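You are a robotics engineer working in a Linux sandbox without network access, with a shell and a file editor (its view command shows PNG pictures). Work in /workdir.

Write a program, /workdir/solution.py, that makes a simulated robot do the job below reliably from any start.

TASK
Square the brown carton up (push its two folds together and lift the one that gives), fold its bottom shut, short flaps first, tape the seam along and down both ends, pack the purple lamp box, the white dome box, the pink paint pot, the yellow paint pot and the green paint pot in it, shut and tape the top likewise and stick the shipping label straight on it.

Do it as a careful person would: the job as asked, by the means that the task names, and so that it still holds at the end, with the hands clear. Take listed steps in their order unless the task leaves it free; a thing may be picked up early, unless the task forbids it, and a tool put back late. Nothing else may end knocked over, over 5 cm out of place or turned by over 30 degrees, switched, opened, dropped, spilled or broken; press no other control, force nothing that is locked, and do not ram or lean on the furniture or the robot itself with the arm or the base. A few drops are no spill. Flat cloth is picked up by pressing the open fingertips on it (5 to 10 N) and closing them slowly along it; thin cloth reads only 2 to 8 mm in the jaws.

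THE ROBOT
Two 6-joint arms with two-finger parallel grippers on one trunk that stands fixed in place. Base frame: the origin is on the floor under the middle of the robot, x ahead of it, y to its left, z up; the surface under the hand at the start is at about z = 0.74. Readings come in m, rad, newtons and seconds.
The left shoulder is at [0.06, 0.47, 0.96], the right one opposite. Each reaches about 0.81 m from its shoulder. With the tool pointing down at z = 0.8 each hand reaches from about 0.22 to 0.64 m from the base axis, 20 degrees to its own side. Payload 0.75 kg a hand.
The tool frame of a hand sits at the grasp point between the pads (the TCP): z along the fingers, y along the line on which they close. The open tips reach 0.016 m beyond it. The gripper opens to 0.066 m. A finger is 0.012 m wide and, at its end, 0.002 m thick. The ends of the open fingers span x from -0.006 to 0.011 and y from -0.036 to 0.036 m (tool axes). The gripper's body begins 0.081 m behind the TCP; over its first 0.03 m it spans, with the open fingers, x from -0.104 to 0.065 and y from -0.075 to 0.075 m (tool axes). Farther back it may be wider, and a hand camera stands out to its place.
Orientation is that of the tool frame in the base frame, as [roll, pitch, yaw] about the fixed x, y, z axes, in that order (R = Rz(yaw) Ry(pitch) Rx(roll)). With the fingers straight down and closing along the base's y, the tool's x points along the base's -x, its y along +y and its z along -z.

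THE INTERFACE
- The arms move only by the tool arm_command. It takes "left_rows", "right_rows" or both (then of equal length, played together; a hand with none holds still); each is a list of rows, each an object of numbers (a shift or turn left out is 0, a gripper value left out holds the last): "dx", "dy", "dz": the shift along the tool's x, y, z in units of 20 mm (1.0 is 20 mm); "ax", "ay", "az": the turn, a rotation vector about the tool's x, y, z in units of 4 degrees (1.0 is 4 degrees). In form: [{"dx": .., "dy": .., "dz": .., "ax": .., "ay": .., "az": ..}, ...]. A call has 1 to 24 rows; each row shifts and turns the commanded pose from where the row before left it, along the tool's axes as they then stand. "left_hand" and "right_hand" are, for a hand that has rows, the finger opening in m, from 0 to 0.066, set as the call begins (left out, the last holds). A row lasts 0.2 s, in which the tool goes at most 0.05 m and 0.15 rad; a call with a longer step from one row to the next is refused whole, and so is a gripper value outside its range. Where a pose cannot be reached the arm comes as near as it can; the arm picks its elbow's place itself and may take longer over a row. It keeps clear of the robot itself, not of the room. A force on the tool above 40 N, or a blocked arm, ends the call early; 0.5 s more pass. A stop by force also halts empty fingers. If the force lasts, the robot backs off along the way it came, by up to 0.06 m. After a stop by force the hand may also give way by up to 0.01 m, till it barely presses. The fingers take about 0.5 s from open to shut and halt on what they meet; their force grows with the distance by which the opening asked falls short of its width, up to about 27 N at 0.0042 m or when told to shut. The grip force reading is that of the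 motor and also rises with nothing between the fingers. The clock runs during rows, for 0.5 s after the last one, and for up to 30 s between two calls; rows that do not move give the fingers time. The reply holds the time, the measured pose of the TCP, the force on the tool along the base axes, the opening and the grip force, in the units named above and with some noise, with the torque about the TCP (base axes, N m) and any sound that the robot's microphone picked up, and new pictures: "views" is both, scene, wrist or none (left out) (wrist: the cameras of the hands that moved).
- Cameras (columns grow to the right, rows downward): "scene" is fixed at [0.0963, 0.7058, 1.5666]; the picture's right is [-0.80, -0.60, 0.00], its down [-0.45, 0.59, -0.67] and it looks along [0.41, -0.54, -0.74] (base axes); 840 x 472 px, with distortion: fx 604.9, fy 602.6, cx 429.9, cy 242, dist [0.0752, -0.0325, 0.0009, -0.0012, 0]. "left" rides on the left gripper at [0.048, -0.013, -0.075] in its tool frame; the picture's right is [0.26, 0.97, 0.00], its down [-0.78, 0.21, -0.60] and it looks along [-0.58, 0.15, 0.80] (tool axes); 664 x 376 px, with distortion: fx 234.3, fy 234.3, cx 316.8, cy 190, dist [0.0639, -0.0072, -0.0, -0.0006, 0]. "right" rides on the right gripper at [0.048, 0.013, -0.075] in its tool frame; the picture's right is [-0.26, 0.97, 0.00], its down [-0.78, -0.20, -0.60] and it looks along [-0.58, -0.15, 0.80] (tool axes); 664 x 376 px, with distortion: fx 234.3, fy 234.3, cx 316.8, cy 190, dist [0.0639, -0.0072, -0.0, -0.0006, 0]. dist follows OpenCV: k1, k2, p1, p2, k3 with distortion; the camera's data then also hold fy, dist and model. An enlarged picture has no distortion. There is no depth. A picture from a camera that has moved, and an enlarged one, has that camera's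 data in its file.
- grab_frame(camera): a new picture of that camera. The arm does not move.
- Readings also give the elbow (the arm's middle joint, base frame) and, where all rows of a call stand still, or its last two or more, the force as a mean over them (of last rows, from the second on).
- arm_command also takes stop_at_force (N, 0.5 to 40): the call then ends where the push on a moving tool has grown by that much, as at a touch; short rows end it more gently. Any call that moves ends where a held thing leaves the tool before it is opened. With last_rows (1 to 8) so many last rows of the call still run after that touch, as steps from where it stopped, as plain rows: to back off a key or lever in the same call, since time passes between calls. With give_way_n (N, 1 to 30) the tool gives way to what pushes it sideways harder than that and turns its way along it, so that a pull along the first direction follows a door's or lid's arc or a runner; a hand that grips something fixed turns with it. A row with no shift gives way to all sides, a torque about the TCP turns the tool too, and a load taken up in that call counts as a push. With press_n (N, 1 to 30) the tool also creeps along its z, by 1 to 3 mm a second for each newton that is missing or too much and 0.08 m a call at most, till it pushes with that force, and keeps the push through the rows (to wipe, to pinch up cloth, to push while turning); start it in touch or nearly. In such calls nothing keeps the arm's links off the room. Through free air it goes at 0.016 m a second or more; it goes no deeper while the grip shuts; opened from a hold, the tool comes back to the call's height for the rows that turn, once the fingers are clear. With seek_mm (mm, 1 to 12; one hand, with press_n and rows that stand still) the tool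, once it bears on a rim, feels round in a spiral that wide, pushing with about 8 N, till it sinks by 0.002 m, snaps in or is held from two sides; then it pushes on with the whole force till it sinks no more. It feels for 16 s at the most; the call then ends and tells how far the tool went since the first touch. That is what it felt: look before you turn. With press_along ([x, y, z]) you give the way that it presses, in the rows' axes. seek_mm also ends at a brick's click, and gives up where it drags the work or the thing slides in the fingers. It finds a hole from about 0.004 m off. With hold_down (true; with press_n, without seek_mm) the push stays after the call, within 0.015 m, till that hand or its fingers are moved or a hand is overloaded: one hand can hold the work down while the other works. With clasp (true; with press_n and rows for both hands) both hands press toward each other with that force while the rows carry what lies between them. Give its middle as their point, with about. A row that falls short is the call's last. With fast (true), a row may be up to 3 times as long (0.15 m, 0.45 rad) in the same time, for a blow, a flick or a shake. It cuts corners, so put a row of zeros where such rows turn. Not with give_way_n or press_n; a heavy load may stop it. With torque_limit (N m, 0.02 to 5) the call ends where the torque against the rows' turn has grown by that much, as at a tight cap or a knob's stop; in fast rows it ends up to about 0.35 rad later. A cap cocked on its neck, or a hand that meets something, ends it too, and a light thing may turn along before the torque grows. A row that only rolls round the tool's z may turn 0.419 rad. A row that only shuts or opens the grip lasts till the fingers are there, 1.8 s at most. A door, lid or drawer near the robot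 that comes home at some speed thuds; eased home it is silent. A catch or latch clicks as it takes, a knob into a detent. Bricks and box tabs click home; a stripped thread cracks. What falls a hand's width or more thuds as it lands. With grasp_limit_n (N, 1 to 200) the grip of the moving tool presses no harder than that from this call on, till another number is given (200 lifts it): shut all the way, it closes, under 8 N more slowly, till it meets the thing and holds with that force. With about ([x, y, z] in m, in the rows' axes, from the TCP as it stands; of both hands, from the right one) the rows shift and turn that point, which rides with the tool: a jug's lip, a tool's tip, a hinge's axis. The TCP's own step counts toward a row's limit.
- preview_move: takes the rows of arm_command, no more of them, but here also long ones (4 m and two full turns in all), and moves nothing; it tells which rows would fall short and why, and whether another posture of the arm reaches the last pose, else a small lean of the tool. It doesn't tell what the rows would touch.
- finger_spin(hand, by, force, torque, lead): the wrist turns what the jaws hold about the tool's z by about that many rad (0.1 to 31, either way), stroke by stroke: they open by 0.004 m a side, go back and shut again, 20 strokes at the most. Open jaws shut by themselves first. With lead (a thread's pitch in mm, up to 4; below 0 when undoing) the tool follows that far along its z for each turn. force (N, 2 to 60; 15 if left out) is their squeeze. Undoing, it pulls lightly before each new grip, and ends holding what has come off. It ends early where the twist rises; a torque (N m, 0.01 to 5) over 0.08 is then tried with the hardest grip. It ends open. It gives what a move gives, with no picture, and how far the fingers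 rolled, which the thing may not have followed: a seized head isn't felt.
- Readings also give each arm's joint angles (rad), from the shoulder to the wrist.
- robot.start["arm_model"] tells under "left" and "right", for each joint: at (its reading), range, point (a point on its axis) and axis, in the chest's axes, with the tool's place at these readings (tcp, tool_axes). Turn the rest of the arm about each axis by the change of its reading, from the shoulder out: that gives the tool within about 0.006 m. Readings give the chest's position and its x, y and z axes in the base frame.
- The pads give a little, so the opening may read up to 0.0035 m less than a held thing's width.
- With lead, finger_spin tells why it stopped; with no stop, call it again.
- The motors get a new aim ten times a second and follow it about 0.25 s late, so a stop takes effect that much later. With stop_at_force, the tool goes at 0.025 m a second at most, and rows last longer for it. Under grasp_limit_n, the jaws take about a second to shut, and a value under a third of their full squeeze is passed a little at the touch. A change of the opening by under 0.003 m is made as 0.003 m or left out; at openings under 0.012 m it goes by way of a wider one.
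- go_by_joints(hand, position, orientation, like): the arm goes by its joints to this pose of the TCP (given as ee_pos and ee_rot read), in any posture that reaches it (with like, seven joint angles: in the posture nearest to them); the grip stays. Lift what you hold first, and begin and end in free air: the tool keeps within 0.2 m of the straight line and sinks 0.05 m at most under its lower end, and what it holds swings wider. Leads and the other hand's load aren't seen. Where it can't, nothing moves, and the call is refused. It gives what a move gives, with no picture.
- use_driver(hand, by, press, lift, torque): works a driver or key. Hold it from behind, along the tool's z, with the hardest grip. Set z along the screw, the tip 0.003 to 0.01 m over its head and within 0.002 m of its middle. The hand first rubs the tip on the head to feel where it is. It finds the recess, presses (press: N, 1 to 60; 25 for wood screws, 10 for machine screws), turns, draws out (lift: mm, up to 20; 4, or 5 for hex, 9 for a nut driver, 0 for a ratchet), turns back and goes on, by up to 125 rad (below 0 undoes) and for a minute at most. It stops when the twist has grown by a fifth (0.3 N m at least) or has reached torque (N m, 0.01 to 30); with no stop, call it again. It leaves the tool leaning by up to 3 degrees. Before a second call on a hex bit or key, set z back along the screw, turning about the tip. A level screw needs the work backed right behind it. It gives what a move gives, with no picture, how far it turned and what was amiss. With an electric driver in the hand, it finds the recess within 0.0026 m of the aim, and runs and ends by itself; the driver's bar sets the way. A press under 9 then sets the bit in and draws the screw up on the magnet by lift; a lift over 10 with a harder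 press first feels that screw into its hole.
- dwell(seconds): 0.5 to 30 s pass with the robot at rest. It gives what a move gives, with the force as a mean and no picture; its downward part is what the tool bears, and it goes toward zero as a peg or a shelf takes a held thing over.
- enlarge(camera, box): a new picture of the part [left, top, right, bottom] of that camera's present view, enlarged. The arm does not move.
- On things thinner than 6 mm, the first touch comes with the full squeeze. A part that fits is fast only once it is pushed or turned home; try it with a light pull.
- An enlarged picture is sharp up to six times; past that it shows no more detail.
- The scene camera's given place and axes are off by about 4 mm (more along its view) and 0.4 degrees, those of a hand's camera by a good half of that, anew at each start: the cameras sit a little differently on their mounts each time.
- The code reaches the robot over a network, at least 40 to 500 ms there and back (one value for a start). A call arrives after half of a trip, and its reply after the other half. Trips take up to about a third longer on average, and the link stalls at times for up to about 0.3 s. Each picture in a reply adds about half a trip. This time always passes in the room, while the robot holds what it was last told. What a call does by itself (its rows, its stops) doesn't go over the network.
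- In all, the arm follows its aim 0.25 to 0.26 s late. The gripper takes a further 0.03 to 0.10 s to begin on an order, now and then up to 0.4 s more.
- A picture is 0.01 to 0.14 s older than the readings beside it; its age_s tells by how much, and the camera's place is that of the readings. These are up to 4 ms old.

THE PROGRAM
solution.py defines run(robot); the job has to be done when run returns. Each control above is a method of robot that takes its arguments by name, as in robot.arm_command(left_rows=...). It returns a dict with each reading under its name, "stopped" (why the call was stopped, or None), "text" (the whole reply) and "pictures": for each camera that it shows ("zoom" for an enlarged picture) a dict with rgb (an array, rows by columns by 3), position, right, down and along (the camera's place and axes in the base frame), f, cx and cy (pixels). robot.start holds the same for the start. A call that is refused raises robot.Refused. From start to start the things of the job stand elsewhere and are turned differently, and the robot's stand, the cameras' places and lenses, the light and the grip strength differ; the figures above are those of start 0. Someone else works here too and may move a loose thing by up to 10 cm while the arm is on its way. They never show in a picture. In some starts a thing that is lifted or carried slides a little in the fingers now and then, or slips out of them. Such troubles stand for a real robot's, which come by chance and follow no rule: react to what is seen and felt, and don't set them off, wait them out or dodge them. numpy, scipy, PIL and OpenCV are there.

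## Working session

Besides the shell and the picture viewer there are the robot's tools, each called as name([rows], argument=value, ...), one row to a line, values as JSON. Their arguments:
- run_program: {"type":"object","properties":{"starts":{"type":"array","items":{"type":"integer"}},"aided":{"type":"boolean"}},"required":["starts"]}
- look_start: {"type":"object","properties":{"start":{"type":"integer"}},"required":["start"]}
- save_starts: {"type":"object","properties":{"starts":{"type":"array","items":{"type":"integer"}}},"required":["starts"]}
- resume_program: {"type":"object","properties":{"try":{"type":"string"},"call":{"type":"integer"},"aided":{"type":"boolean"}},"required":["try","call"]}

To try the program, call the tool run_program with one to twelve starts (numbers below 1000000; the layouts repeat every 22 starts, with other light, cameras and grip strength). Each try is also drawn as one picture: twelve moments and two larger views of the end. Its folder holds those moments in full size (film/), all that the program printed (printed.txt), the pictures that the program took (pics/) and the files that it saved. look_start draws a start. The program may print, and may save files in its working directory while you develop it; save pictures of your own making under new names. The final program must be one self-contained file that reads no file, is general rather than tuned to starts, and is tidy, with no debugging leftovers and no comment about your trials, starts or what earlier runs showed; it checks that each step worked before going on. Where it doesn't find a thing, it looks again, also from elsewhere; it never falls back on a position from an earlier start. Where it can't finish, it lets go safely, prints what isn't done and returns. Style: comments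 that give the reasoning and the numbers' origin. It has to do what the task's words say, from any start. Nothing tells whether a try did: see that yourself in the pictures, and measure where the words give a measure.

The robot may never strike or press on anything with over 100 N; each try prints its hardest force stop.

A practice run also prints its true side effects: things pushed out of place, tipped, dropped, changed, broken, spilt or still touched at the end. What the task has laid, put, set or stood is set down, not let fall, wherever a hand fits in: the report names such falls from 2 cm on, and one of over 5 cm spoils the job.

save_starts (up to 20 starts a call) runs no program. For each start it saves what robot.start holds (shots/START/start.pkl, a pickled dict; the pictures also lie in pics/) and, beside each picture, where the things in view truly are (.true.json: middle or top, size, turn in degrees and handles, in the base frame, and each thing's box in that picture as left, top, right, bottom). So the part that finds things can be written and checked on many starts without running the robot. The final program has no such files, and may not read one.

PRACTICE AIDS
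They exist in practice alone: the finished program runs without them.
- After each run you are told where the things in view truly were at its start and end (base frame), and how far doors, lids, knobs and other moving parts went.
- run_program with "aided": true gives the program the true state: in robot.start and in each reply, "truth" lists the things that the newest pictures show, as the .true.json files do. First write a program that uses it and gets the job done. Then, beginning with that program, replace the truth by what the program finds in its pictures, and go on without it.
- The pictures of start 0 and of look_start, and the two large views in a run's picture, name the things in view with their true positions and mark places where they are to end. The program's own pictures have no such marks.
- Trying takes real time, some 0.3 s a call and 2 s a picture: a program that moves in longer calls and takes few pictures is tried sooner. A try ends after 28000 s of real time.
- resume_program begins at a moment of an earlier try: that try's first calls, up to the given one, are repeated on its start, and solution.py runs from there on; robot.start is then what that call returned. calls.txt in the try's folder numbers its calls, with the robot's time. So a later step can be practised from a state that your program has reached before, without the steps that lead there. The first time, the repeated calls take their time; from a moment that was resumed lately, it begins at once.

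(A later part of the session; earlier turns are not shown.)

```bash
cd /workdir && cat src/i_square.py src/j_turn.py
```

```text
# ----------------------------------------------------------------- squaring
# The flat carton stands open by only 2 degrees, which leaves a push on its folds a lever of
# 3.5 mm, and that only if each fingertip bears with an edge, level with the crease, and the finger
# leans away above it. The left fold's crease is 4 mm over the table, the right one's 10 mm.

TOE, HEEL = vec(-0.0023, 0, 0.016), vec(0.0092, 0, 0.016)     # the corners of the shut fingertips
PAD = vec(0.0035, -OPEN / 2, 0.016)                           # the edge of one open finger's pad
OVERBENT = 135                    # the creases' stop; they keep all but about 42 degrees of a bend that is held


def on_folds(carton, angle, share):
    """The carton's frame and both tools' poses once it stands open by this angle.

    The left fold makes `share` of the way by which the two folds come together."""
    a = np.radians(angle)
    frame = carton.pose * Pose(np.multiply.outer(share, X) * WIDE * (max(np.cos(a), 0) - max(np.cos(np.radians(carton.opened)), 0)))
    # With its heel on the table the left tip's toe meets the crease; it leans further to keep off the rising wall.
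    left = np.radians(np.interp(angle, (FLAT, 21, 65, 90), (24, 27, 38, 48)))
    R = axes_zx((-np.sin(left), -np.cos(left), 0), X)
    toe = vec(LONG / 2 + BOARD * np.sin(a), (HEEL - TOE)[0] * np.sin(left) - BOARD, 0)
    right = np.radians(np.interp(angle, (FLAT, 60, 88, 100), (20, 44, 44, 35)))
    S = axes_zy((np.sin(right), -np.cos(right), 0), X)
    crease = vec(-LONG / 2 - WIDE * np.cos(a), WIDE * np.sin(a), 0)
    return frame, frame * Pose(toe - R @ TOE, R), frame * Pose(crease - S @ PAD, S)


class Squaring(Carrying):

    def plan_squaring(self, may_slide=True):
        """The carton's frame on its way to a place with room, the left fold's share, and each arm's track."""
        carton, fixed = self.carton, self.obstacles("left", ("carton", *ITEMS), other_arm=False)[1:]
        shifts, turns = (np.arange(-8, 9) * 0.015, np.arange(-4, 5) * 7.0) if may_slide else ([0.0], [0.0])
        dx, dy, yaw, share = grid(shifts, shifts, turns, [0.1, 0.4, 0.7, 1.0])
        ways = stack([carton.pose.turned(Z, yaw * t, carton.middle.p).shifted(np.c_[dx, dy, 0 * dx] * t) for t in np.linspace(0, 1, 5)])
        slid = Carton(ways[:, -1], carton.opened)
        tube = on_folds(slid, 90, share)[0]
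        middle = tube(Y * WIDE / 2)
        # Standing it up is easiest from about 0.48 m straight ahead.
        price = (((middle[:, 0] - 0.48) / 0.05) ** 2 + (middle[:, 1] / 0.07) ** 2 + (tube.R[:, 0, 0] / 0.4) ** 2
                 + 5 * np.hypot(dx, dy) + np.abs(yaw) / 50 + np.any([dx, dy, yaw], 0))
        price[middle[:, 0] < self.edge + 0.1] = np.inf
        angles = np.maximum((0, 35, 65, 90, OVERBENT), carton.opened)
        stages = [on_folds(slid, angle, share) for angle in angles]

        def carton_gaps(poses, angle):
            local = Shape.of(Carton(Pose(), angle).slabs())
            return Shape(poses[:, None](local.p), poses.R[:, None] @ local.R, local.half).gaps(Shape.of(fixed), 0.02)
        # It may lie against a neighbour at first, but must not come any nearer to one.
        sliding = [carton_gaps(ways[:, step], carton.opened) for step in range(5)]
        price += crowding(np.min(sliding, 0), min(sliding[0][0], 0.01) - 0.002, min(sliding[0][0], 0.015))
        price += crowding(np.min([carton_gaps(stage[0], angle) for stage, angle in zip(stages[2:], angles[2:])], 0), 0.002, 0.015)
        tracks = {}
        for k, (hand, opening, count) in enumerate((("left", 0, 4), ("right", OPEN, 5)), 1):
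            ready = stages[0][k].shifted(-SENSE[hand] * 0.012 * stages[0][0].R[..., 0])
            gaps = self.gaps(hand, fixed, opening)
            tracks[hand], price = all_tracks(self.arms[hand], stack([ready.shifted(Z * 0.06), ready] + [stage[k] for stage in stages[1:count]]),
                                             lambda q, step: crowding(gaps(q), 0.005, 0.02), price)
        best = np.argmin(price)
        if not np.isfinite(price[best]):
            raise Trouble("there is no room to square the carton")
        log("squaring", dx[best], dy[best], yaw[best], share[best], price[best])
        return ways[best], share[best], {hand: track[best] for hand, track in tracks.items()}

    def plan_slide(self, way):
        """Tracks with which both hands, pressed on the flat carton over its lowest wall, lead it along a way."""
        tracks, room = {}, self.obstacles("left", ("carton", *ITEMS), other_arm=False)
        for hand, spot in (("left", (0.07, 0.0057, 0)), ("right", (-0.09, 0.0099, 0))):
            R = leanings(40, 10, 30)
            R = R[SENSE[hand] * R[:, :, 2] @ way.R[0, :, 0] > 0.15]
            steps = [way[k] * way[0].inv() * touching(way[0](spot), -Z, R) for k in range(len(way.p))]
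            steps = [steps[0].shifted(Z * 0.05)] + steps + [steps[-1].shifted(Z * 0.05)]
            gaps = [self.gaps(hand, room + (self.sweep("left", tracks["left"][k], 0) if tracks else []), 0, tips=4) for k in range(len(steps))]
            tracks[hand] = best_track(self.arms[hand], stack(steps), lambda q, k: crowding(gaps[k](q)), 3 * (1 + R[:, 2, 2]))[1]
        return tracks

    def slide_flat(self, way):
        tracks = self.plan_slide(way)
        for hand in HANDS:
            self.go(hand, tracks[hand][0], 0.0)
        self.confirm_carton()
        # The fingertips grip card far better than card grips the table.
        pressed = [[self.arms[hand].pressing(q, -7 * Z) for q in tracks[hand][1:-1]] for hand in HANDS]
        self.move(*([tracks[hand][1], track[0]] for hand, track in zip(HANDS, pressed)), speed=0.05, hold=1)
        self.move(*(track[1:] for track in pressed), speed=0.05, spin=12, hold=1)
        self.move(*(self.at(hand).shifted(Z * 0.05) for hand in HANDS), speed=0.08)
        self.carton = Carton(way[-1], self.carton.opened)
        self.see_carton()

    def bear(self, stops, hands=HANDS, **options):
        """Lead the fingertips through stops: the carton's angle, the squeeze between its folds
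        (below zero: how many mm they stand off), and the right tip's push down along its wall."""
        ways = {hand: [] for hand in hands}
        for angle, squeeze, down in stops:
            frame, left, right = on_folds(self.carton, angle, self.share)
            line = unit(left(TOE) - right(PAD))
            wall = frame.R @ turn(Z, -angle) @ X
            if len(hands) == 1:
                line = frame.R @ turn(Z, 90 - angle) @ X
            push, off = max(squeeze, 0) * line, min(squeeze, 0) * line / 1000
            for hand, pose, force, point in (("left", left.shifted(-off * [1, 1, 0]), -push * [1, 1, 0] - 2 * Z, TOE),
                                             ("right", right.shifted(off), push + down * wall, PAD)):
                if hand in hands:
                    arm = self.arms[hand]
                    ways[hand].append(arm.pressing(arm.solve(pose.shifted(Z * self.level[hand]), (ways[hand] or [arm.q])[-1]), force, point))
        self.move(**ways, **{"speed": 0.05, "spin": 20, "hold": 1, **options})
        return np.linalg.norm(self.at("left")(TOE) - self.at("right")(PAD))

    def feel_table(self, ready):
        """Each arm's error in height, from a touch of the table. Near its shoulder an arm is stiff, hence the small steps."""
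        lowest, depths = {"left": HEEL, "right": PAD}, dict.fromkeys(HANDS, 0.0)
        level = {hand: ready[hand].shifted(Z * (TABLE - ready[hand](lowest[hand])[2])) for hand in HANDS}
        self.move(*(level[hand].shifted(Z * 0.006) for hand in HANDS), speed=0.06)
        for _ in range(5):
            self.move(*(level[hand].shifted(-Z * depths[hand]) for hand in HANDS), speed=0.03, hold=1)
            errors = {hand: self.at(hand)(lowest[hand])[2] - TABLE for hand in HANDS}
            log("feel", {hand: (round(depths[hand] * 1000, 1), round(errors[hand] * 1000, 1), self.reply[hand + "_force"]) for hand in HANDS})
            free = [hand for hand in HANDS if errors[hand] + depths[hand] < 0.0022]
            if not free:
                break
            depths.update({hand: max(depths[hand] + 0.001, 0.003 - errors[hand]) for hand in free})
        return errors

    def meet_folds(self, tracks, above):
        """Bring the fingertips to the folds, the right one `above` its crease."""
        ready, flat = {hand: forward(hand, track[1]) for hand, track in tracks.items()}, self.carton.opened
        self.level = self.feel_table(ready)
        self.level["right"] += above
        wanted = ready["right"](PAD)[2] + self.level["right"]
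        for again in range(4):
            if again:
                self.level["right"] -= 0.6 * error
                self.bear([(flat, -10, 0)])
            # Coming from below each time, the joints' friction errs alike each time.
            self.move(right=ready["right"].shifted(Z * (self.level["right"] - 0.004)), speed=0.05)
            self.bear([(flat, -10, 0), (flat, 4, 0)], speed=0.025)
            error = self.at("right")(PAD)[2] - wanted - 0.0003
            log("height", round(error * 1000, 2), self.at("left")(TOE)[2] - self.level["left"], self.reply["left_force"])
            if abs(error) < 0.001:
                break

    def break_open(self, tracks):
        """Push the folds together and lift the right one till it gives."""
        start = self.carton.opened
        for above, force in ((0, 24), (0.001, 26), (-0.001, 26), (0.002, 27), (0, 28)):
            self.meet_folds(tracks, above)
            flat = self.bear([(start, 15, 0)], speed=0.025)
            log("flat", flat, self.reply["left_force"])
            if abs(flat - LONG - WIDE) > 0.012:
                raise Trouble("a fingertip missed its fold")
            self.bear([(start, force, 0), (8, force, 0)], speed=0.025, hold=2)
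            self.note("lifted")
            # If it gave, its folds have come 6.6 mm nearer at 21 degrees; if not, it has only tilted.
            nearer = flat - self.bear([(14, force - 4, 0), (21, 15, 0)], speed=0.04)
            log("nearer", nearer)
            self.note("21")
            if 0.0035 < nearer < 0.012:
                return
            self.bear([(14, 12, 0), (start, 10, 0), (start, -12, 0)])
            if nearer > 0.012:
                break
        raise Trouble("the carton does not open")

    def open_up(self, share, tracks):
        """Raise the carton to square and beyond, and hold it there till its creases have set."""
        self.share, self.level, start = share, dict.fromkeys(HANDS, 0.0), self.carton.opened
        for hand, opening in zip(HANDS, (0.0, OPEN)):
            self.go(hand, tracks[hand][0], opening)
        self.confirm_carton()
        if start < 15:
            self.break_open(tracks)
        else:
            self.bear([(start, -12, 0)])
        for angles in np.array_split(np.linspace(max(start, 28), 90, 10), 3):
            stops = [(a, np.interp(a, (21, 65), (14, 7)), np.interp(a, (65, 90), (0, 12))) for a in angles]
            try:
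                self.bear(stops, speed=0.04)
            except Trouble:           # the left tip has caught on the table
                self.level["left"] += 0.001
                self.bear(stops[-1:], speed=0.03)
            self.level["left"] += 0.0005
        self.carton = Carton(on_folds(self.carton, 90, share)[0], 90.0)
        self.note("90")
        # Pressed down along its wall, the carton stays put with the right hand alone.
        self.bear([(90, 3, 15)], ["right"])
        self.move(left=self.at("left") * Pose(-Z * 0.07), speed=0.08)
        self.park("left")
        self.bear([(a, 3.5, np.interp(a, (90, 100, 120), (15, 11, 5))) for a in np.linspace(95, OVERBENT + 1, 9)], ["right"])
        self.note("135")
        self.call("dwell", seconds=18)
        # The tip leaves the fold while that still presses on it, or it would drag it too far back.
        self.bear([(128, 0, 4), (118, 0, 2), (108, 0, 0)], ["right"])
        self.note("108")
        self.move(right=self.at("right").shifted(Z * 0.04 - 0.03 * self.carton.pose.R[:, 0]), speed=0.05)
        self.park("right")

    def square(self):
        way, share, tracks = self.plan_squaring(may_slide=self.carton.opened < 15)
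        sliding = max(way[0].gap(way[-1])) > 1e-6
        sweep = [slab for k in range(len(way.p)) for slab in Carton(way[k]).slabs()]
        sweep += Carton(on_folds(Carton(way[-1], self.carton.opened), OVERBENT, share)[0], OVERBENT).slabs() + WORK_SPACE
        for hand, opening in zip(HANDS, (0, OPEN)):
            sweep += self.sweep(hand, np.r_[tracks[hand], self.plan_slide(way)[hand]] if sliding else tracks[hand], opening)
        self.clear(sweep)
        self.save("cleared")
        if sliding:
            self.slide_flat(way)
            way, share, tracks = self.plan_squaring(may_slide=False)
        self.save("flat")
        try:
            self.open_up(share, tracks)
        finally:
            self.carton.opened = max(self.carton.opened, 8)        # no longer known to be flat
        self.see_carton()
        if self.carton.opened < 86:
            raise Trouble("the carton sprang back too far")


# ------------------------------------------------------- turning the carton

class Turning(Squaring):

    def station(self, end):
        """The carton as it stands to be worked on, that end up: slantwise, which keeps both wrists off their stops."""
        y, yaw = (-0.03, 132) if end < 0 else (0.0, 140)
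        return upright_carton(max(0.39, self.edge + 0.1), y, np.radians(yaw), end)

    def press_on(self, hand, face, places, opening, force, clear_of, height, carton, loose=False):
        """Press a hand on the best of these places of a level face; if open, it straddles the face's x axis."""
        arm = self.arms[hand]
        lean, roll = grid(np.arange(-50, 51, 10), [0, 180])
        R = face.R @ (turn(Y, lean) @ DOWN @ turn(Z, roll) if opening else leanings(40, 10, 30))
        place, which = grid(np.arange(len(places)), np.arange(len(R)))
        poses = touching(face(np.array(places)[place]), -Z, R[which], opening)
        to_carton = self.gaps(hand, carton.slabs(), opening, tips=3)
        to_rest = self.gaps(hand, self.obstacles(hand, ["carton"], other_arm=False) + clear_of, opening)
        i, (above, on), cost = best_track(arm, stack([poses.shifted(Z * height), poses]),
                                          lambda q, k: crowding(to_rest(q)) + crowding(to_carton(q), 0, 0.004),
                                          4 * (1 + poses.R[:, 2, 2]) + 0.2 * place)
        log("hold", cost, places[place[i]], face.R.T @ poses.R[i][:, 2], on)
        self.go(hand, above, opening)
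        if loose:
            self.confirm_carton()
        self.move(**{hand: forward(hand, on)}, speed=0.05)
        self.move(**{hand: arm.pressing(on, -Z * force)}, speed=0.03, hold=1)
        self.carton = carton
        log("pressed", hand, np.round((self.at(hand).p - forward(hand, on).p) * 1000, 1))
        if abs(self.at(hand).p[2] - forward(hand, on).p[2]) > 0.015:
            raise Trouble(f"the {hand} hand did not come to rest on the carton")

    def hold_down(self, hand, places, opening, force, clear_of, height, loose=True):
        """Hold the upper flaps shut."""
        shut = self.carton.folded({(wall, self.carton.end_up): 90 for wall in WALLS})
        self.press_on(hand, self.carton.deck, places, opening, force, clear_of, height, shut, loose)

    def let_go(self, hand):
        """Lift a hand straight off what it presses on."""
        self.move(**{hand: self.at(hand).shifted(Z * 0.03)}, speed=0.05)

    @staticmethod
    def turning_way(carton, goal, haste, count=13):
        """Poses of the carton's middle as it is turned over its long axis and swung to the goal."""
        a, b = carton.middle, goal.middle
        swing = np.degrees(np.arctan2(np.cross(a.R[:, 0], b.R[:, 0])[2], a.R[:, 0] @ b.R[:, 0]))
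        pitch = np.degrees(rotvec(a.R.T @ turn(Z, -swing) @ b.R)[0])
        corners = a.inv()(np.concatenate([slab.corners() for slab in carton.slabs()]))
        # An open tube shears shut if its long axis dips by a few degrees; the other way it stays square.
        raised = 0 if carton.shut else 8
        way = []
        for t in np.linspace(0, 1, count):
            R = turn(Z, swing * t ** haste) @ a.R @ turn(X, pitch * t)
            R = turn(np.cross(R[:, 0], Z), raised * np.sin(np.pi * t)) @ R
            p = a.p + (b.p - a.p) * t
            way.append(Pose((p[0], p[1], TABLE + 0.02 - (corners @ R[2]).min()), R))
        return [a] + way + [b]

    def plan_turn(self, hand, carton, flap, grips, ready, price, goal, opening, pushed=()):
        """The cost and a hand's track, by the best of these grips on a flap, to turn the carton to the goal."""
        held, off = (carton.middle.inv() * carton.flap(*flap)[0] * poses for poses in (grips, ready))
        room = self.obstacles(hand, ["carton"], other_arm=False)
        on_way = self.gaps(hand, room, opening)
        before, after = (self.gaps(hand, room + [s for s in c.slabs() if s.name not in (flap, *pushed)], opening)
                         for c in (carton, goal))
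        found = [(np.inf, None)]
        for haste in (1, 0.5, 2):
            way = self.turning_way(carton, goal, haste)
            sweep = Shape.of(*[placed(pose * carton.middle.inv(), carton.slabs()) for pose in way])
            gap = sweep.gaps(Shape.of(room[1:])).min()
            steps = [carton.middle * off] + [pose * held for pose in way] + [goal.middle * off]
            gaps = [before] * 2 + [on_way] * (len(steps) - 4) + [after] * 2
            try:
                i, track, cost = best_track(self.arms[hand], stack(steps), lambda q, k: crowding(gaps[k](q)), price + crowding(gap))
                found.append((cost, track))
                log("  turn", hand, flap, round(cost, 2), haste, grips[i].p, grips[i].R[:, 2])
            except Trouble:
                pass
        return min(found, key=lambda f: f[0])

    def pinches(self, hand):
        """The 4 mm board reads about 2.4 mm in the jaws."""
        if not 0.001 < self.opening(hand) < 0.012:
            raise Trouble(f"the {hand} hand has no hold of the flap")

    def turn_carton(self, hand, track, goal):
        """Carry the pinched carton along a track and set it down."""
        arm, poses = self.arms[hand], [forward(hand, q) for q in track]
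        self.note("pinched")
        self.pinches(hand)
        arm.weight = (1.5, poses[1].inv()(self.carton.middle.p))
        self.move(**{hand: poses[2:-2]}, speed=0.1, spin=25)
        self.note("turned")
        log("pinch", self.opening(hand))
        arm.weight = (0.0, TIP)
        self.pinches(hand)
        self.move(**{hand: poses[-2].shifted(-0.001 * Z)}, speed=0.04)
        self.note("down")
        self.carton = goal

    def plan_stand(self, carton, end):
        """The best way to pinch the lying carton's upper flap and stand it at the station, that end up."""
        wall, goal = max(LONG_WALLS, key=lambda name: carton.wall(name)[0].p[2]), self.station(end)
        along, slant, roll = grid([-0.03, -0.015, 0, 0.015, 0.03], np.arange(-60, 61, 10), [0, 180])
        grips = tip_at(np.outer(along, X) + Z * (FLAP - 0.028), turn(Y, slant) @ DOWN @ turn(Z, roll))
        price = 20 * np.abs(along) + (slant / 60) ** 2
        return min([(*self.plan_turn(hand, carton, (wall, end), grips, grips.shifted(Z * 0.05), price, goal, 0.04), hand, goal) for hand in HANDS],
                   key=lambda f: f[0])

    def stand_up(self, end):
        if self.carton.stands and self.carton.end_up == end:
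            return
        if self.carton.opened < 85:
            self.square()
        cost, track, hand, goal = self.plan_stand(self.carton, end)
        log("stand", hand, cost)
        if track is None:
            raise Trouble("there is no room to stand the carton up")
        self.go(hand, track[0], 0.04)
        self.confirm_carton()
        self.move(**{hand: forward(hand, track[1])}, speed=0.08)
        self.grip(hand, 0.0)
        self.turn_carton(hand, track, goal)
        self.grip(hand, 0.04)
        self.move(**{hand: forward(hand, track[-1])}, speed=0.1)

    def plan_lay(self):
        """The best way to pinch a long flap of the upturned carton by its side edge and lay the carton on its side."""
        carton, found = self.carton, []
        depth, radius, slant, roll = grid([0.018, 0.024], [0.04, 0.048, 0.056], np.arange(15, 36, 4), [0, 180])
        for hand in HANDS:
            beside = max(SHORT_WALLS, key=lambda name: -SENSE[hand] * carton.wall(name)[0].p[1])
            for wall in LONG_WALLS:
                flap, half = carton.folded({(wall, 1): 0}).flap(wall, 1)
                side = np.sign(flap.inv()(carton.wall(beside)[0].p)[0])
                grips = tip_at(np.c_[side * (half - depth), 0 * depth, radius], turn(Y, -side * (90 - slant)) @ turn(Z, roll))
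                lying = axes_zy(flap.R[:, 1] * [-1, -1, 0], -Z) @ flap.R.T @ carton.pose.R
                for x, swing in zip(*grid(carton.middle.p[0] + vec(0.03, 0.08), [-40, -20, 0, 20, 40])):
                    middle = Pose((x, -0.01, TABLE + WIDE / 2 + BOARD), turn(Z, swing) @ lying)
                    goal = Carton(middle * carton.middle.inv() * carton.pose, carton.opened, carton.flaps)
                    cost, track = self.plan_turn(hand, carton, (wall, 1), grips, grips * Pose(-Z * 0.048),
                                                 3 - 40 * depth - 30 * radius, goal, 0.026, [(beside, 1)])
                    if track is not None:
                        found.append((cost + self.plan_stand(goal, 1)[0], track, hand, goal))
                        log("lay", hand, wall, x, swing, round(cost, 2), round(found[-1][0], 2))
        if not found:
            raise Trouble("there is no room to lay the carton down")
        return min(found, key=lambda f: f[0])

    def lay_down(self):
        if not self.carton.stands:
            return
        cost, track, hand, goal = self.plan_lay()
        log("lay down", hand, cost)
        other = OTHER[hand]
        self.go(hand, track[0], 0.026)
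        self.hold_down(other, [(x, 0, 0) for x in (0, -0.03, 0.03)], 0.0, 20, self.sweep(hand, track[:2], 0.026), 0.04)
        self.move(**{hand: forward(hand, track[1])}, speed=0.04)
        self.note("in")
        self.grip(hand, 0.0)
        self.let_go(other)
        self.park(other)
        self.turn_carton(hand, track, goal)
        # The short flap wedges the inner finger, which would drag the carton along as it draws out.
        wall = max((goal.wall(name)[0] for name in LONG_WALLS), key=lambda frame: frame.p[2])
        face = wall * Pose(-Y * BOARD / 2, turn(X, 90))
        self.press_on(other, face, [(x, 0, 0) for x in (0, -0.04, 0.04)], 0.0, 12, self.sweep(hand, track[-2:], 0.026), 0.04, goal)
        self.grip(hand, 0.012)
        self.move(**{hand: forward(hand, track[-1])}, speed=0.06)
        self.let_go(other)
```

```bash
cd /workdir && cat src/k_flaps.py dev/dv.py dev/sim.py dev/t_all.py dev/r.sh dev/s.sh dev/l.sh
```

```text
# ---------------------------------------------------------------- the flaps

class Folding(Turning):

    def flap_track(self, hand, wall, opposite, angles, radius):
        """Joint angles with which the shut fingers push a flap through these angles."""
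        end, sense, stages = self.carton.end_up, np.sign(angles[-1] - angles[0]), []
        inward = self.carton.wall(wall)[0].R[:, 1]
        other_half = Slab(Pose(self.carton.deck.p + inward * 0.2 + Z * 0.1, axes_zy(Z, inward)), (0.15, 0.2, 0.25))
        room, to_other = self.obstacles(hand, ["carton"], other_arm=False), self.gaps(hand, [other_half], 0)
        entry = [(angles[0], 0.03, 0.015)] if sense > 0 else [(angles[0], 0.018, 0.05), (angles[0], 0.018, 0)]
        for angle, off, up in entry + [(angle, 0, 0) for angle in angles]:
            carton = self.carton.folded({(wall, end): angle, (opposite, end): angle})
            frame, _ = carton.flap(wall, end)
            # Where the tips cannot get at the flap's face, the fingers' flank may push its edge.
            flank = angle < -10 if sense > 0 else angle > -40
            push, R = sense * frame.R[:, 1], carton.deck.R @ leanings()
            R = R[R[..., 2] @ push > (-0.3 if flank else 0.35)]
            own = [slab for slab in carton.slabs() if slab.name in ((wall, end), (wall, 0))]
            to_own = self.gaps(hand, own, 0, tips=2)
            to_rest = self.gaps(hand, room + [slab for slab in carton.slabs() if slab.name not in ((wall, end), (wall, 0))], 0)
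            least = (0.004 if up else -0.002) if off else -0.016 if flank else -0.0025
            stages.append((touching(frame((0, -sense * (BOARD / 2 + off), radius + up)), push, R), 0.5 * (1 - R[..., 2] @ push),
                           lambda q, a=to_own, b=to_rest, least=least:
                           crowding(a(q), least, max(least, -0.003) + 0.006) / 4 + crowding(b(q), 0.003)
                           + crowding(to_other(q), 0.008, 0.016)))
        track, cost = best_chain(self.arms[hand], stages)
        log("flap", hand, wall, round(cost, 2), [np.round(self.carton.deck.R.T @ forward(hand, q).R[:, 2], 1).tolist() for q in track])
        return track

    def push_flaps(self, walls, angles, radius, rest, force):
        """Fold two facing flaps together, so that their pushes cancel, and let their creases set."""
        end, sense = self.carton.end_up, np.sign(angles[-1] - angles[0])
        walls = dict(zip(HANDS, sorted(walls, key=lambda name: -self.carton.wall(name)[0].p[1])))
        tracks = {hand: self.flap_track(hand, walls[hand], walls[OTHER[hand]], angles, radius) for hand in HANDS}
        for hand in HANDS:
            self.go(hand, tracks[hand][0], 0.0)
        self.confirm_carton()
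        poses = {hand: [forward(hand, q) for q in track] for hand, track in tracks.items()}
        self.move(poses["left"][1:], poses["right"][1:], speed=0.06, spin=25)
        # The creases hold the soft arms back, so these lean on harder till the tips are there.
        pushes = {hand: sense * self.carton.folded({(wall, end): angles[-1]}).flap(wall, end)[0].R[:, 1] for hand, wall in walls.items()}
        forces = dict.fromkeys(HANDS, 0.0)
        for _ in range(4):
            lags = {hand: (poses[hand][-1](TIP) - self.at(hand)(TIP)) @ pushes[hand] for hand in HANDS}
            log("lags", np.round([lag * 1000 for lag in lags.values()], 1), np.round(list(forces.values()), 1))
            if max(lags.values()) < 0.002 or max(forces.values()) >= force:
                break
            forces = {hand: np.clip(forces[hand] + lags[hand] * 1000, 0, force) for hand in HANDS}
            self.move(*(self.arms[hand].pressing(tracks[hand][-1], forces[hand] * pushes[hand]) for hand in HANDS), speed=0.03, hold=1)
        self.note("pushed")
        self.call("dwell", seconds=15)
        # The hands go back the same way until the flaps have left them, and then up.
        back = [i - len(angles) for i, angle in enumerate(angles) if sense * (angle - rest) > -30][::-1][1:]
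        self.move(*([poses[hand][i] for i in back] + [poses[hand][back[-1]].shifted(Z * 0.04)] for hand in HANDS), speed=0.06, spin=25)
        self.carton = self.carton.folded({(wall, end): rest for wall in walls.values()})
        if max(lags.values()) > 0.015:
            raise Trouble("a flap does not give")

    def long_flaps(self):
        return [self.carton.flaps[wall, self.carton.end_up] for wall in LONG_WALLS]

    def splay(self):
        """Bend the long flaps outward, since a hand does not fit between them."""
        if max(self.long_flaps()) > -30:
            self.push_flaps(LONG_WALLS, (0, -20, -40, -60, -78), 0.062, -44, 0)

    def fold_short_flaps(self):
        self.push_flaps(SHORT_WALLS, (-5, 20, 45, 70, 90, 110, 125, 140, 150), 0.05, 90, 14)

    def fold_long_flaps(self):
        splayed = min(self.long_flaps())
        self.push_flaps(LONG_WALLS, (*np.arange(splayed - 5, -14, 15), -5, 20, 45, 70, 97), 0.06, 53, 0)
# development helpers: loads the source parts into one namespace
import glob, os, pickle, builtins, time, json
for _f in sorted(glob.glob('/workdir/src/*.py')): exec(compile(open(_f).read(),_f,'exec'))
np.set_printoptions(precision=4,suppress=True,linewidth=200)
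def log(*a):
    with open('log.txt','a') as f: builtins.print(*a,file=f)
SHORT={'brown carton':'C'}
class DevRig(Job):
    T={}
    def __init__(s,robot,state=None):
        s.T={}; s.n=0; s.track=[]
        for t in robot.start.get('truth') or []: s.T[t['name']]=t
        if state:
            st=pickle.load(open(state,'rb')); s.blank(); s.__dict__.update(st); s.robot=robot; SHOULDER.update(st.get('shoulder',{}))
            for a in s.arms.values():
                for k,v in Arm(a.hand).__dict__.items(): a.__dict__.setdefault(k,v)
            if 'backdrop' not in st and hasattr(robot,'arm_command'): old_backdrop(s,os.path.dirname(state))
            if 'edge' not in st: s.bound_table(); s.set_bias()
        else: Job.__init__(s,robot)
    def set_bias(s):
        if 'brown carton' in s.T: s.bias=(s.carton.slabs()[0].pose.p-s.T['brown carton']['centre'])*[1,1,0]
    def call(s,name,**a):
        r=Rig.call(s,name,**a); s.n+=1
        for t in r.get('truth') or []: t['n']=s.n; s.T[t['name']]=t
        if 'left_ee_pos' in r:
            with open('rec.pkl','ab') as f: pickle.dump([(h,None,s.read_joints(h),s.arms[h].q-s.arms[h].offset,s.arms[h].drive,s.arms[h].weight,r[h+'_force'],r[h+'_wrist_torque'],s.n) for h in HANDS if s.arms[h].sent is not None],f)
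            extra=[l for l in r['text'].split('\n') if not l.startswith(('stops so far','left_','right_','clock','chest','left joints','right joints'))]
            if extra or r['stopped']: log('   call',s.n,r['stopped'],extra)
        return r
    def save(s,name):
        d={k:v for k,v in s.__dict__.items() if k not in('robot','views','track')}; d['shoulder']=dict(SHOULDER); d['reply']={k:v for k,v in s.reply.items() if k!='pictures'}
        pickle.dump(d,open(f'c{s.n}.pkl','wb')); log('SAVED',name,'after call',s.n)
    def rep(s,tag='',hands=HANDS):
        o=f"[{tag}] n={s.n} t={s.reply['clock']}"
        for h in hands:
            p=s.at(h); a=s.arms[h].aim
            o+=f"\n   {h[0]} p={np.round(p.p,3)} e={np.round((p.p-a.p)*1000).astype(int)} a={np.round(np.degrees(rotvec(p.R@a.R.T)),1)} F={np.round(s.reply[h+'_force']).astype(int)} w={s.reply[h+'_width']} eq={np.round(np.degrees(s.joints(h)-s.arms[h].q),1)} q={np.round(s.joints(h),2)}"
        log(o)
    def car(s,tag=''):
        o=f'   CARTON {tag} n={s.n}:'
        t=s.T.get('brown carton')
        if t: o+=f"{'' if t.get('n')==s.n else ' (old)'} c={t['centre']} yaw={t['yaw']} tilt={t['tilt']}"
        for n,t in sorted(s.T.items(),key=lambda kv:kv[0].split()[-2:][::-1]+[kv[0]]):
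            if 'now' in t and t.get('n')==s.n:
                w=n.split()[2:]; o+=f" {w[0][0].upper()}{w[1][0]}={t['now']:.0f}"
        log(o)
    def true_carton(s):
        t=s.T['brown carton']; P={k[13:]:v for k,v in s.T.items() if k.startswith('brown carton ') and 'pivot' in v}
        fresh={k:v for k,v in P.items() if v.get('n')==t.get('n')}
        x=rot_z(np.radians(t['yaw']+180))[:,0]
        z=[-np.array(v['axis']) if False else np.array(v['axis']) for k,v in fresh.items() if k.endswith('wall')]
        return t,fresh
def loadview(path):
    c=json.load(open(path.replace('.png','.json'))); c['rgb']=cv2.imread(path)[:,:,::-1].copy(); return c
def show(ims,cols=2,scale=1.0,out='/workdir/v/m1.png'):
    h=max(i.shape[0] for i in ims); w=max(i.shape[1] for i in ims); rows=(len(ims)+cols-1)//cols
    M=np.zeros((h*rows,w*cols,3),np.uint8)
    for k,i in enumerate(ims): M[k//cols*h:k//cols*h+i.shape[0],k%cols*w:k%cols*w+i.shape[1]]=i
    cv2.imwrite(out,cv2.resize(M,None,fx=scale,fy=scale,interpolation=cv2.INTER_AREA)[:,:,::-1])
def dots(im,uv,col=(0,255,0),r=1):
    for p in uv:
        if np.all(np.abs(p)<3000): cv2.circle(im,(int(round(p[0]*4)),int(round(p[1]*4))),int(r*4),col,-1,cv2.LINE_AA,2)
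    return im
def tipped(p,R,tip=(0.004,0,0.016)): return Pose(np.array(p,float)-R@np.array(tip,float),R)
def snap(g,c=(0.47,0.03,0.83),r=(0.2,0.27,0.12)): return g.look('scene',Slab(Pose(c),r).corners())
def gunlog(g,tag=''):
    t=g.T['red tape gun']; p=g.at('right').inv()
    c=p(t['centre']); h=p(t['handles'][0])
    log(f"   GUN {tag} n={g.n}/{t['n']} c={t['centre']} yaw={t['yaw']} tilt={t['tilt']} in tool: c={np.round(c*1000)} h={np.round(h*1000)} w={g.opening('right')} ff={g.reply['right_finger_force']} F={np.round(g.reply['right_force'],1)} T={g.reply['right_wrist_torque']}",[k for k in t if k not in('name','centre','size','yaw','tilt','foot_top_z','handles','n')])
TIPC=vec(0.0045,0,0.016)
def touch(point,R,push,opening=0.0,depth=0.0):
    "tool pose whose tip's foremost corner touches the plane through point (push = direction into it)"
    push=unit(push); back=0.0055*abs(R[:,0]@push)+(opening/2+0.002)*abs(R[:,1]@push)
    return Pose(np.array(point,float)+push*(depth-back)-R@TIPC,R)
def tcarton(g):
    "centre frame of the tube from the truth: x along long wall, z toward top flaps"
    T={k[13:]:v for k,v in g.T.items() if k.startswith('brown carton ') and v.get('n')==g.n and 'pivot' in v}
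    return T
def parts(g):
    for k,v in sorted(tcarton(g).items()): log('      ',k,v['centre'],v['axis'],v['now'])
def reach(hand,*poses):
    for P in poses: builtins.print(hand,np.round(P.p,3),np.round(P.R[:,2],2),[np.round(q,2) for q in postures(hand,P)])
def swing(hand,a,b,point,n=12,arc=0.0):
    "wrist joints go straight from a to b while the tool-fixed point goes straight"
    pa,pb=forward(hand,a)(point),forward(hand,b)(point); out=[]; q=a.copy()
    for t in np.arange(1,n+1)/n:
        q=np.r_[q[:3],(a+(b-a)*t)[3:]]; goal=pa+(pb-pa)*t+Z*arc*np.sin(np.pi*t)
        for _ in range(8):
            P,ax,pt=chain(hand,q); p=P(point); J=np.cross(ax[:3],p-pt[:3]).T
            q[:3]+=np.clip(np.linalg.solve(J,goal-p),-0.2,0.2)
        out.append(q.copy())
    return out

def settle(g,hand,n=2):
    arm=g.arms[hand]
    for _ in range(n):
        arm.trim=arm.trim+(arm.q-g.joints(hand))*0.9; g.play({hand:[arm.q]*2})
def drawshape(im,view,shape,k=0,col=(0,255,0)):
    E=[(a,b) for a in range(8) for b in range(a) if bin(a^b).count('1')==1]
    for p,R,h in zip(shape.p[k],shape.R[k],shape.half):
        c=Slab(Pose(p,R),h).corners()
        for a,b in E:
            uv=view.project(np.linspace(c[a],c[b],6))
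            if np.abs(uv).max()<999: cv2.polylines(im,[np.round(uv*4).astype(np.int32)],False,col,1,cv2.LINE_AA,2)
    return im
NAMES={'lamp':'purple lamp box','dome':'white dome box','pink':'pink paint pot','yellow':'yellow paint pot','green':'green paint pot','feeder':'label feeder','label':'shipping label'}
def things_from_truth(g):
    for k,n in list(NAMES.items())+[('gun',n) for n in g.T if 'tape gun' in n]:
        if n in g.T and k!='feeder': t=g.T[n]; g.things[k]=Pose(t['centre'],turn(Z,t['yaw']))
def carton_from_truth(g):
    "fits the carton's frame to the true places of its parts; flaps that are not listed keep their angle"
    n=max(v.get('n',0) for k,v in g.T.items() if k.startswith('brown carton'))
    P={k[13:]:v for k,v in g.T.items() if k.startswith('brown carton ') and 'pivot' in v and v.get('n',0)==n}
    C=Carton(Pose(),g.carton.opened,g.carton.flaps)
    for k,v in P.items():
        w=k.split()
        if w[1]=='wall': C.opened=v['now'] if w[0]!='back' else 180-v['now']
        else: C.flaps[w[0],1 if w[1]=='top' else -1]=v['now']
    S={s.name:s for s in C.slabs()}; a=[]; b=[]
    for k,v in P.items():
        w=k.split(); e={'wall':0,'top':1,'bottom':-1}[w[1]]
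        a.append(S[w[0],e].pose.p); b.append(v['centre'])
        if e: a.append(C.flap(w[0],e)[0].p); b.append(v['pivot'])
    if g.T['brown carton'].get('n',0)==n: a.append(S['front',0].pose.p); b.append(g.T['brown carton']['centre'])
    a,b=np.array(a),np.array(b); R=Rotation.align_vectors(b-b.mean(0),a-a.mean(0))[0].as_matrix()
    C.pose=Pose(b.mean(0)-R@a.mean(0),R); return C
def _see(g,*a,**k):
    g.carton=carton_from_truth(g); things_from_truth(g); m=g.carton.middle
    log('   truth carton',np.round(m.p,4),'x',np.round(m.R[:,0],3),'z',np.round(m.R[:,2],3),g.carton.opened)
def _saw(g,view,sil,c):
    free=[(w,c.end_up) for w in LONG_WALLS] if c.stands else []
    pickle.dump(([view],g.carton,free,c,g.T,g.n,[sil]),open(f'see{g.n:03d}.pkl','wb'))
    o=f'   SAW n={g.n} d={sil.disagreement(c):.3f} moved={g.carton.middle.gap(c.middle)[0]*1000:.0f} mid={np.round(c.middle.p,3)} open={c.opened:.1f} '+' '.join(f'{k[0][0]}{k[1]}={c.flaps[k]:.0f}' for k in free)
    try:
        t=carton_from_truth(g); b=getattr(g,'bias',np.zeros(3)); o+=f' | err={np.round((c.middle.p-t.middle.p-b)*1000,1)} {np.round(np.degrees(rotvec(c.pose.R@t.pose.R.T)),1)} true open={t.opened:.0f} '+' '.join(f'{t.flaps[k]:.0f}' for k in free)
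    except Exception as e: o+=' no truth'
    log(o)
def _sawt(g,name,seen):
    t=truth_of(g,name) if g.T else None; b=getattr(g,'bias',np.zeros(3))
    log('   SAW',name,g.n,seen and np.round((seen.p-g.things[name].p)*1000,1),'err',seen and t and (np.round((seen.p-t.p-b)*1000,1),round((seen.gap(t)[1]+2)%SYMMETRY[name]-2,1)))
DevRig.saw=_saw; DevRig.saw_thing=_sawt
def _note(g,tag): g.rep(tag); g.car()
DevRig.note=_note
def roll(g,tag):
    G=g.carton.deck.inv()*g.at('right')*g.gun_held
    t=g.T['red tape gun']; c=g.at('right').inv()(t['centre'])
    log(f"  {tag} n={g.n} roller={np.round(G(ROLLER)*1000,1)} pitch={np.degrees(np.arctan2(G.R[2,0],-G.R[0,0])):.0f} t6={g.bears('right')[5]:.2f} F={np.round(g.reply['right_force']@g.carton.deck.R)} gunc={np.round((c-g.gun_held.p)*1000)} w={g.opening('right')} C={g.T['brown carton']['centre']} {g.T['brown carton']['yaw']}")
def gq(g,x,z,pitch,ang=0,f=0,near=None):
    q=g.right.solve(g.gun_on_deck(np.array(x),z,pitch)*g.gun_held.inv(),near)
    return g.right.pressing(q,-f*(g.carton.deck.R@vec(np.sin(np.radians(ang)),0,np.cos(np.radians(ang)))),g.gun_held(ROLLER))
def rolls(g,stops,speed=0.03,spin=15,hold=1):
    stops=np.array([g.last_stop]+list(stops),float); out=[]; q=g.right.q
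    for a,b in zip(stops,stops[1:]):
        n=int(np.max(np.abs(b-a)[:3]/(0.012,0.012,5)))+1
        for x,z,p,fx,fz in np.linspace(a,b,n+1)[1:]:
            q=g.right.solve(g.gun_on_deck(np.array(x),z,p)*g.gun_held.inv(),q)
            out.append(g.right.pressing(q,g.carton.deck.R@vec(fx,0,fz),g.gun_held(ROLLER)))
    g.last_stop=stops[-1]; g.move(right=out,speed=speed,spin=spin,hold=hold); roll(g,np.round(stops[-1],3))
    return (g.carton.deck.inv()*g.at('right')*g.gun_held)(ROLLER)
def gunsweep(g,stops):
    out=[]; q=g.right.q
    for x,z,p in stops:
        q=g.right.solve(g.gun_on_deck(np.array(x),z,p)*g.gun_held.inv(),q); s=Shape.arm('right',q,0.022,g.right.load)
        out+=[Slab(Pose(p,R),h) for p,R,h in zip(s.p[0],s.R[0],s.half)]
    return out

def guarded(f):
    import traceback
    def run(robot):
        try: f(robot)
        except Exception: log(traceback.format_exc()); builtins.print('EXC',traceback.format_exc().splitlines()[-1])
    return run
def truth_of(g,k):
    t=g.T.get(NAMES.get(k,'red tape gun')); return t and Pose(t['centre'],turn(Z,t['yaw']))

def _sawr(g,name,seen):
    t=truth_of(g,name) if g.T else None; b=getattr(g,'bias',np.zeros(3)); last=g.things[name]
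    if not seen or last.gap(seen)[0]>0.006 or (t and np.linalg.norm((t.p-last.p+b)[:2])>0.007):
        log('   ROUND',name,g.n,'moved',seen and np.round((seen.p-last.p)*1000),'true',t and np.round((t.p+b-last.p)*1000))
def _held(g,hand,name,tag):
    if name=='gun' and 'red tape gun' in g.T: return droop(g,tag)
    t=g.T.get(NAMES.get(name,'red tape gun')); b=getattr(g,'bias',np.zeros(3))
    if t: log(f"   HELD {name} {tag} n={g.n}/{t.get('n')} w={g.opening(hand)} in tool={np.round(g.at(hand).inv()(t['centre']+b)*1000)} tilt={t.get('tilt')} yaw={t['yaw']}"+(f" deck={np.round(g.carton.deck.inv()(t['centre']+b)*1000)}" if tag in('placed','laid','stuck') else ''))
def _trouble(g,e):
    import traceback
    log('TROUBLE',g.n,e,' '.join(f'{f.name}:{f.lineno}' for f in traceback.extract_tb(e.__traceback__)[1:])); g.note('trouble')
    if getattr(g,'halt',False): raise RuntimeError(str(e))
DevRig.saw_round=_sawr; DevRig.held=_held; DevRig.trouble=_trouble
def work(g,first=0,last=99):
    for k,st in list(enumerate(g.steps()))[first:last]:
        g.k=k; t0=time.process_time(); log(f'=== {k} {st[0].__name__}',*st[1:],'n',g.n,'clock',g.reply['clock']); g.attempt(*st)
    g.look_round(); g.save('end'); log('DONE',g.reply['clock'],'cpu',time.process_time())
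def droop(g,tag=''):
    t=g.T['red tape gun']; p=(g.at('right')*GUN_GRIP.inv()).inv(); b=getattr(g,'bias',np.zeros(3))
    c=p(t['centre']+b); h=p(t['handles'][0]+b); d=h-c
    log(f"   DROOP {tag} n={g.n}/{t['n']} t={g.reply['clock']} {np.degrees(np.arctan2(d[2],-d[0])):.1f} yaw {np.degrees(np.arctan2(-d[1],-d[0])):.1f} c={np.round(c*1000)} h={np.round(h*1000)} tilt={t['tilt']} w={g.opening('right')} ff={g.reply['right_finger_force']} model={np.round(np.degrees(rotvec((GUN_GRIP*g.gun_held).R)),1)}")
def old_backdrop(g,d):
    st=d.split('start')[1]; d=[x for x in sorted(glob.glob(f'/workdir/runs/*_start{st}'))[::-1] if glob.glob(x+'/pics/00[56]_scene.png') and glob.glob(x+'/see02*.pkl')][0]
    v=View(loadview(sorted(glob.glob(d+'/pics/00[56]_scene.png'))[0])); v.camera='scene'; g.place(v)
    keep=g.carton; g.carton=pickle.load(open(sorted(glob.glob(d+'/see02*.pkl'))[0],'rb'))[1]; g.paint_out(v); g.carton=keep
# the job with no robot: arms go where they are told, things are where they are believed
import sys,os; sys.path.insert(0,'/workdir/dev'); os.makedirs('/tmp/dry',exist_ok=True); os.chdir('/tmp/dry')
import dv
from dv import *
LAY=pickle.load(open('/workdir/st/layouts.pkl','rb'))
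class Sim(DevRig):
    def __init__(s,k):
        L=LAY[k]; s.T={}; s.heard=''; s.n=0; s.rows=0; s.trail=[]; s.halt=True; s.arms={h:Arm(h) for h in HANDS}; s.left,s.right=s.arms['left'],s.arms['right']
        s.scene=View({**L['eye'],'rgb':np.zeros((472,840,3),np.uint8)}); s.scene_fix=Pose(); s.blank(); s.reply={'clock':0}
        s.rests={h:s.resting(h) for h in HANDS}
        for h,a in s.arms.items(): a.q=s.rests[h]; a.sent=a.aim; a.width=OPEN
        s.call('x'); s.things={n:Pose(*p) for n,p in L['things'].items()}; s.carton=flat_carton(*L['flat']); s.bound_table()
    def call(s,name,**a):
        for h in HANDS:
            s.reply[h+'_joint angles']=np.insert(s.arms[h].q,2,0); s.reply[h+'_width']=s.arms[h].width; s.reply[h+'_force']=0
        s.rows+=len(a.get('left_rows',a.get('right_rows',[]))); s.n+=1; s.reply.update(stopped=None,text=''); s.heard+='rip snap'; return s.reply
    def note(s,*a): pass
    def save(s,*a): pass
    def see_carton(s,*a,**k): pass
    def held(s,*a): pass
    def has(s,*a): return True
    def pinches(s,*a): pass
    def see_gun(s,*a,**k): s.right.load=placed(s.gun_held,GUN)
    def feel_table(s,*a): return dict.fromkeys(HANDS,0.0)
    def look_round(s): [s.park(h) for h in HANDS]
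    def bear(s,*a,**k): return (Squaring.bear(s,*a,**k),0.41-0.01*(a[0][-1][0]==21))[1]
    def play(s,tracks,*a,**k):
        for h,t in tracks.items(): s.trail+=[(getattr(s,'k',0),h,q,s.arms[h].width,s.arms[h].load) for q in t[::2]]
        return Rig.play(s,tracks,*a,**k)
    def at(s,hand): return forward(hand,getattr(s,'rest_on',{}).get(hand,s.joints(hand)))
    def see_thing(s,*a,**k): return Pose()
    def look(s,*a,**k): pass
dv.snap=dv.roll=dv.find_thing=lambda *a,**k:None
Arm.pressing=lambda s,q,*a:q
def plot(g,extra=(),txt=''):
    im=np.full((300,520,3),255,np.uint8); P=lambda p:(int((0.7-p[1])*370),int((0.9-p[0])*370))
    for x in np.arange(0.2,0.81,0.1): cv2.line(im,P((x,-0.7)),P((x,0.7)),(225,225,225),1)
    for y in np.arange(-0.6,0.61,0.1): cv2.line(im,P((0.1,y)),P((0.9,y)),(225,225,225) if abs(y)>.01 else (150,150,150),1)
    cv2.line(im,P((g.edge,-0.7)),P((g.edge,0.7)),(255,150,150),1)
    def draw(slabs,col):
        for b in slabs: cv2.polylines(im,[cv2.convexHull(np.array([P(c) for c in b.corners()]))],True,col,1)
    for slabs,col in extra: draw(slabs,col)
    C={'pink':(255,100,160),'yellow':(220,190,0),'green':(0,150,0),'lamp':(130,0,200),'dome':(0,150,200),'gun':(255,0,0)}
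    for n,p in g.things.items(): draw(placed(p,PARTS[n]),C.get(n,(0,0,0)))
    draw(g.carton.slabs(),(170,120,60)); cv2.putText(im,txt,(5,20),0,0.55,(0,0,0),1); cv2.rectangle(im,(0,0),(519,299),(0,0,0)); return im
from sim import *
import faulthandler; faulthandler.dump_traceback_later(int(os.environ.get("TO",500)),exit=True)
import traceback
os.makedirs(f'/tmp/dry/{os.getpid()}',exist_ok=True); os.chdir(f'/tmp/dry/{os.getpid()}')
ks=[int(a) for a in sys.argv[1:]] or range(20)
for k in ks:
    open('log.txt','w'); g=Sim(k); t0=time.time(); msg='ok'
    try: work(g)
    except (RuntimeError,Trouble) as e: msg=f'step {g.k} '+[l for l in open('log.txt') if l.startswith('TROUBLE')][-1].strip()
    L=open('log.txt').read(); open(f'/tmp/dry/log{k}.txt','w').write(L); L=L.splitlines()
    pickle.dump((g.trail,g.edge),open(f'/tmp/dry/trail{k}.pkl','wb'))
    print(k,msg,g.n,'calls',round(g.rows*0.2),'s',f'{time.time()-t0:.0f}s',[l.split()[1] for l in L if l.startswith('clear')],
      'stand',[l.split()[1][0]+l.split()[2][:4] for l in L if l.startswith('stand')],'lay',[l.split()[2][0]+l.split()[3][:4] for l in L if l.startswith('lay down')],
      'flap',[round(float(l.split()[3])) for l in L if l.startswith('flap')],'hold',[round(float(l.split()[1])) for l in L if l.startswith('hold')],flush=True)
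#!/bin/bash
# r.sh RUN CALL FIRST [LAST] [HALT]: solution.py = resume script
cat > /workdir/solution.py <<F
import sys; sys.path.insert(0,'/workdir/dev')
from dv import *
@guarded
def run(robot):
    g=DevRig(robot,'/workdir/runs/$1/c$2.pkl'); g.halt=${5:-True}
    work(g,$3,${4:-99})
F
#!/bin/bash
# one-screen summary of runs: s.sh 070
cd /workdir; for R in runs/$1_*; do echo "## $R $(grep -c . $R/log.txt) $(grep '^===' $R/log.txt | tail -1) $(grep DONE $R/log.txt)"; awk '/^===/{s=$2" "$3} /TROUBLE|Error|ROUND/{print "   ["s"]",$0}' $R/log.txt | sed 's/np.float64//g' | cut -c1-${W:-170} | uniq | head -${N:-8}; done
#!/bin/bash
# compact log of a run (default: newest)
cd /workdir; R=${1:-$(ls -d runs/* | tail -1)}; echo $R $(date +%T)
sed 's/ eq=.*//; s/ a=\[[^]]*\]//; s/np.float64//g; s/array//g' $R/log.txt | grep -v '^  carry\|^  turn\|^  label\|^lay ' | cut -c1-${W:-170}
```

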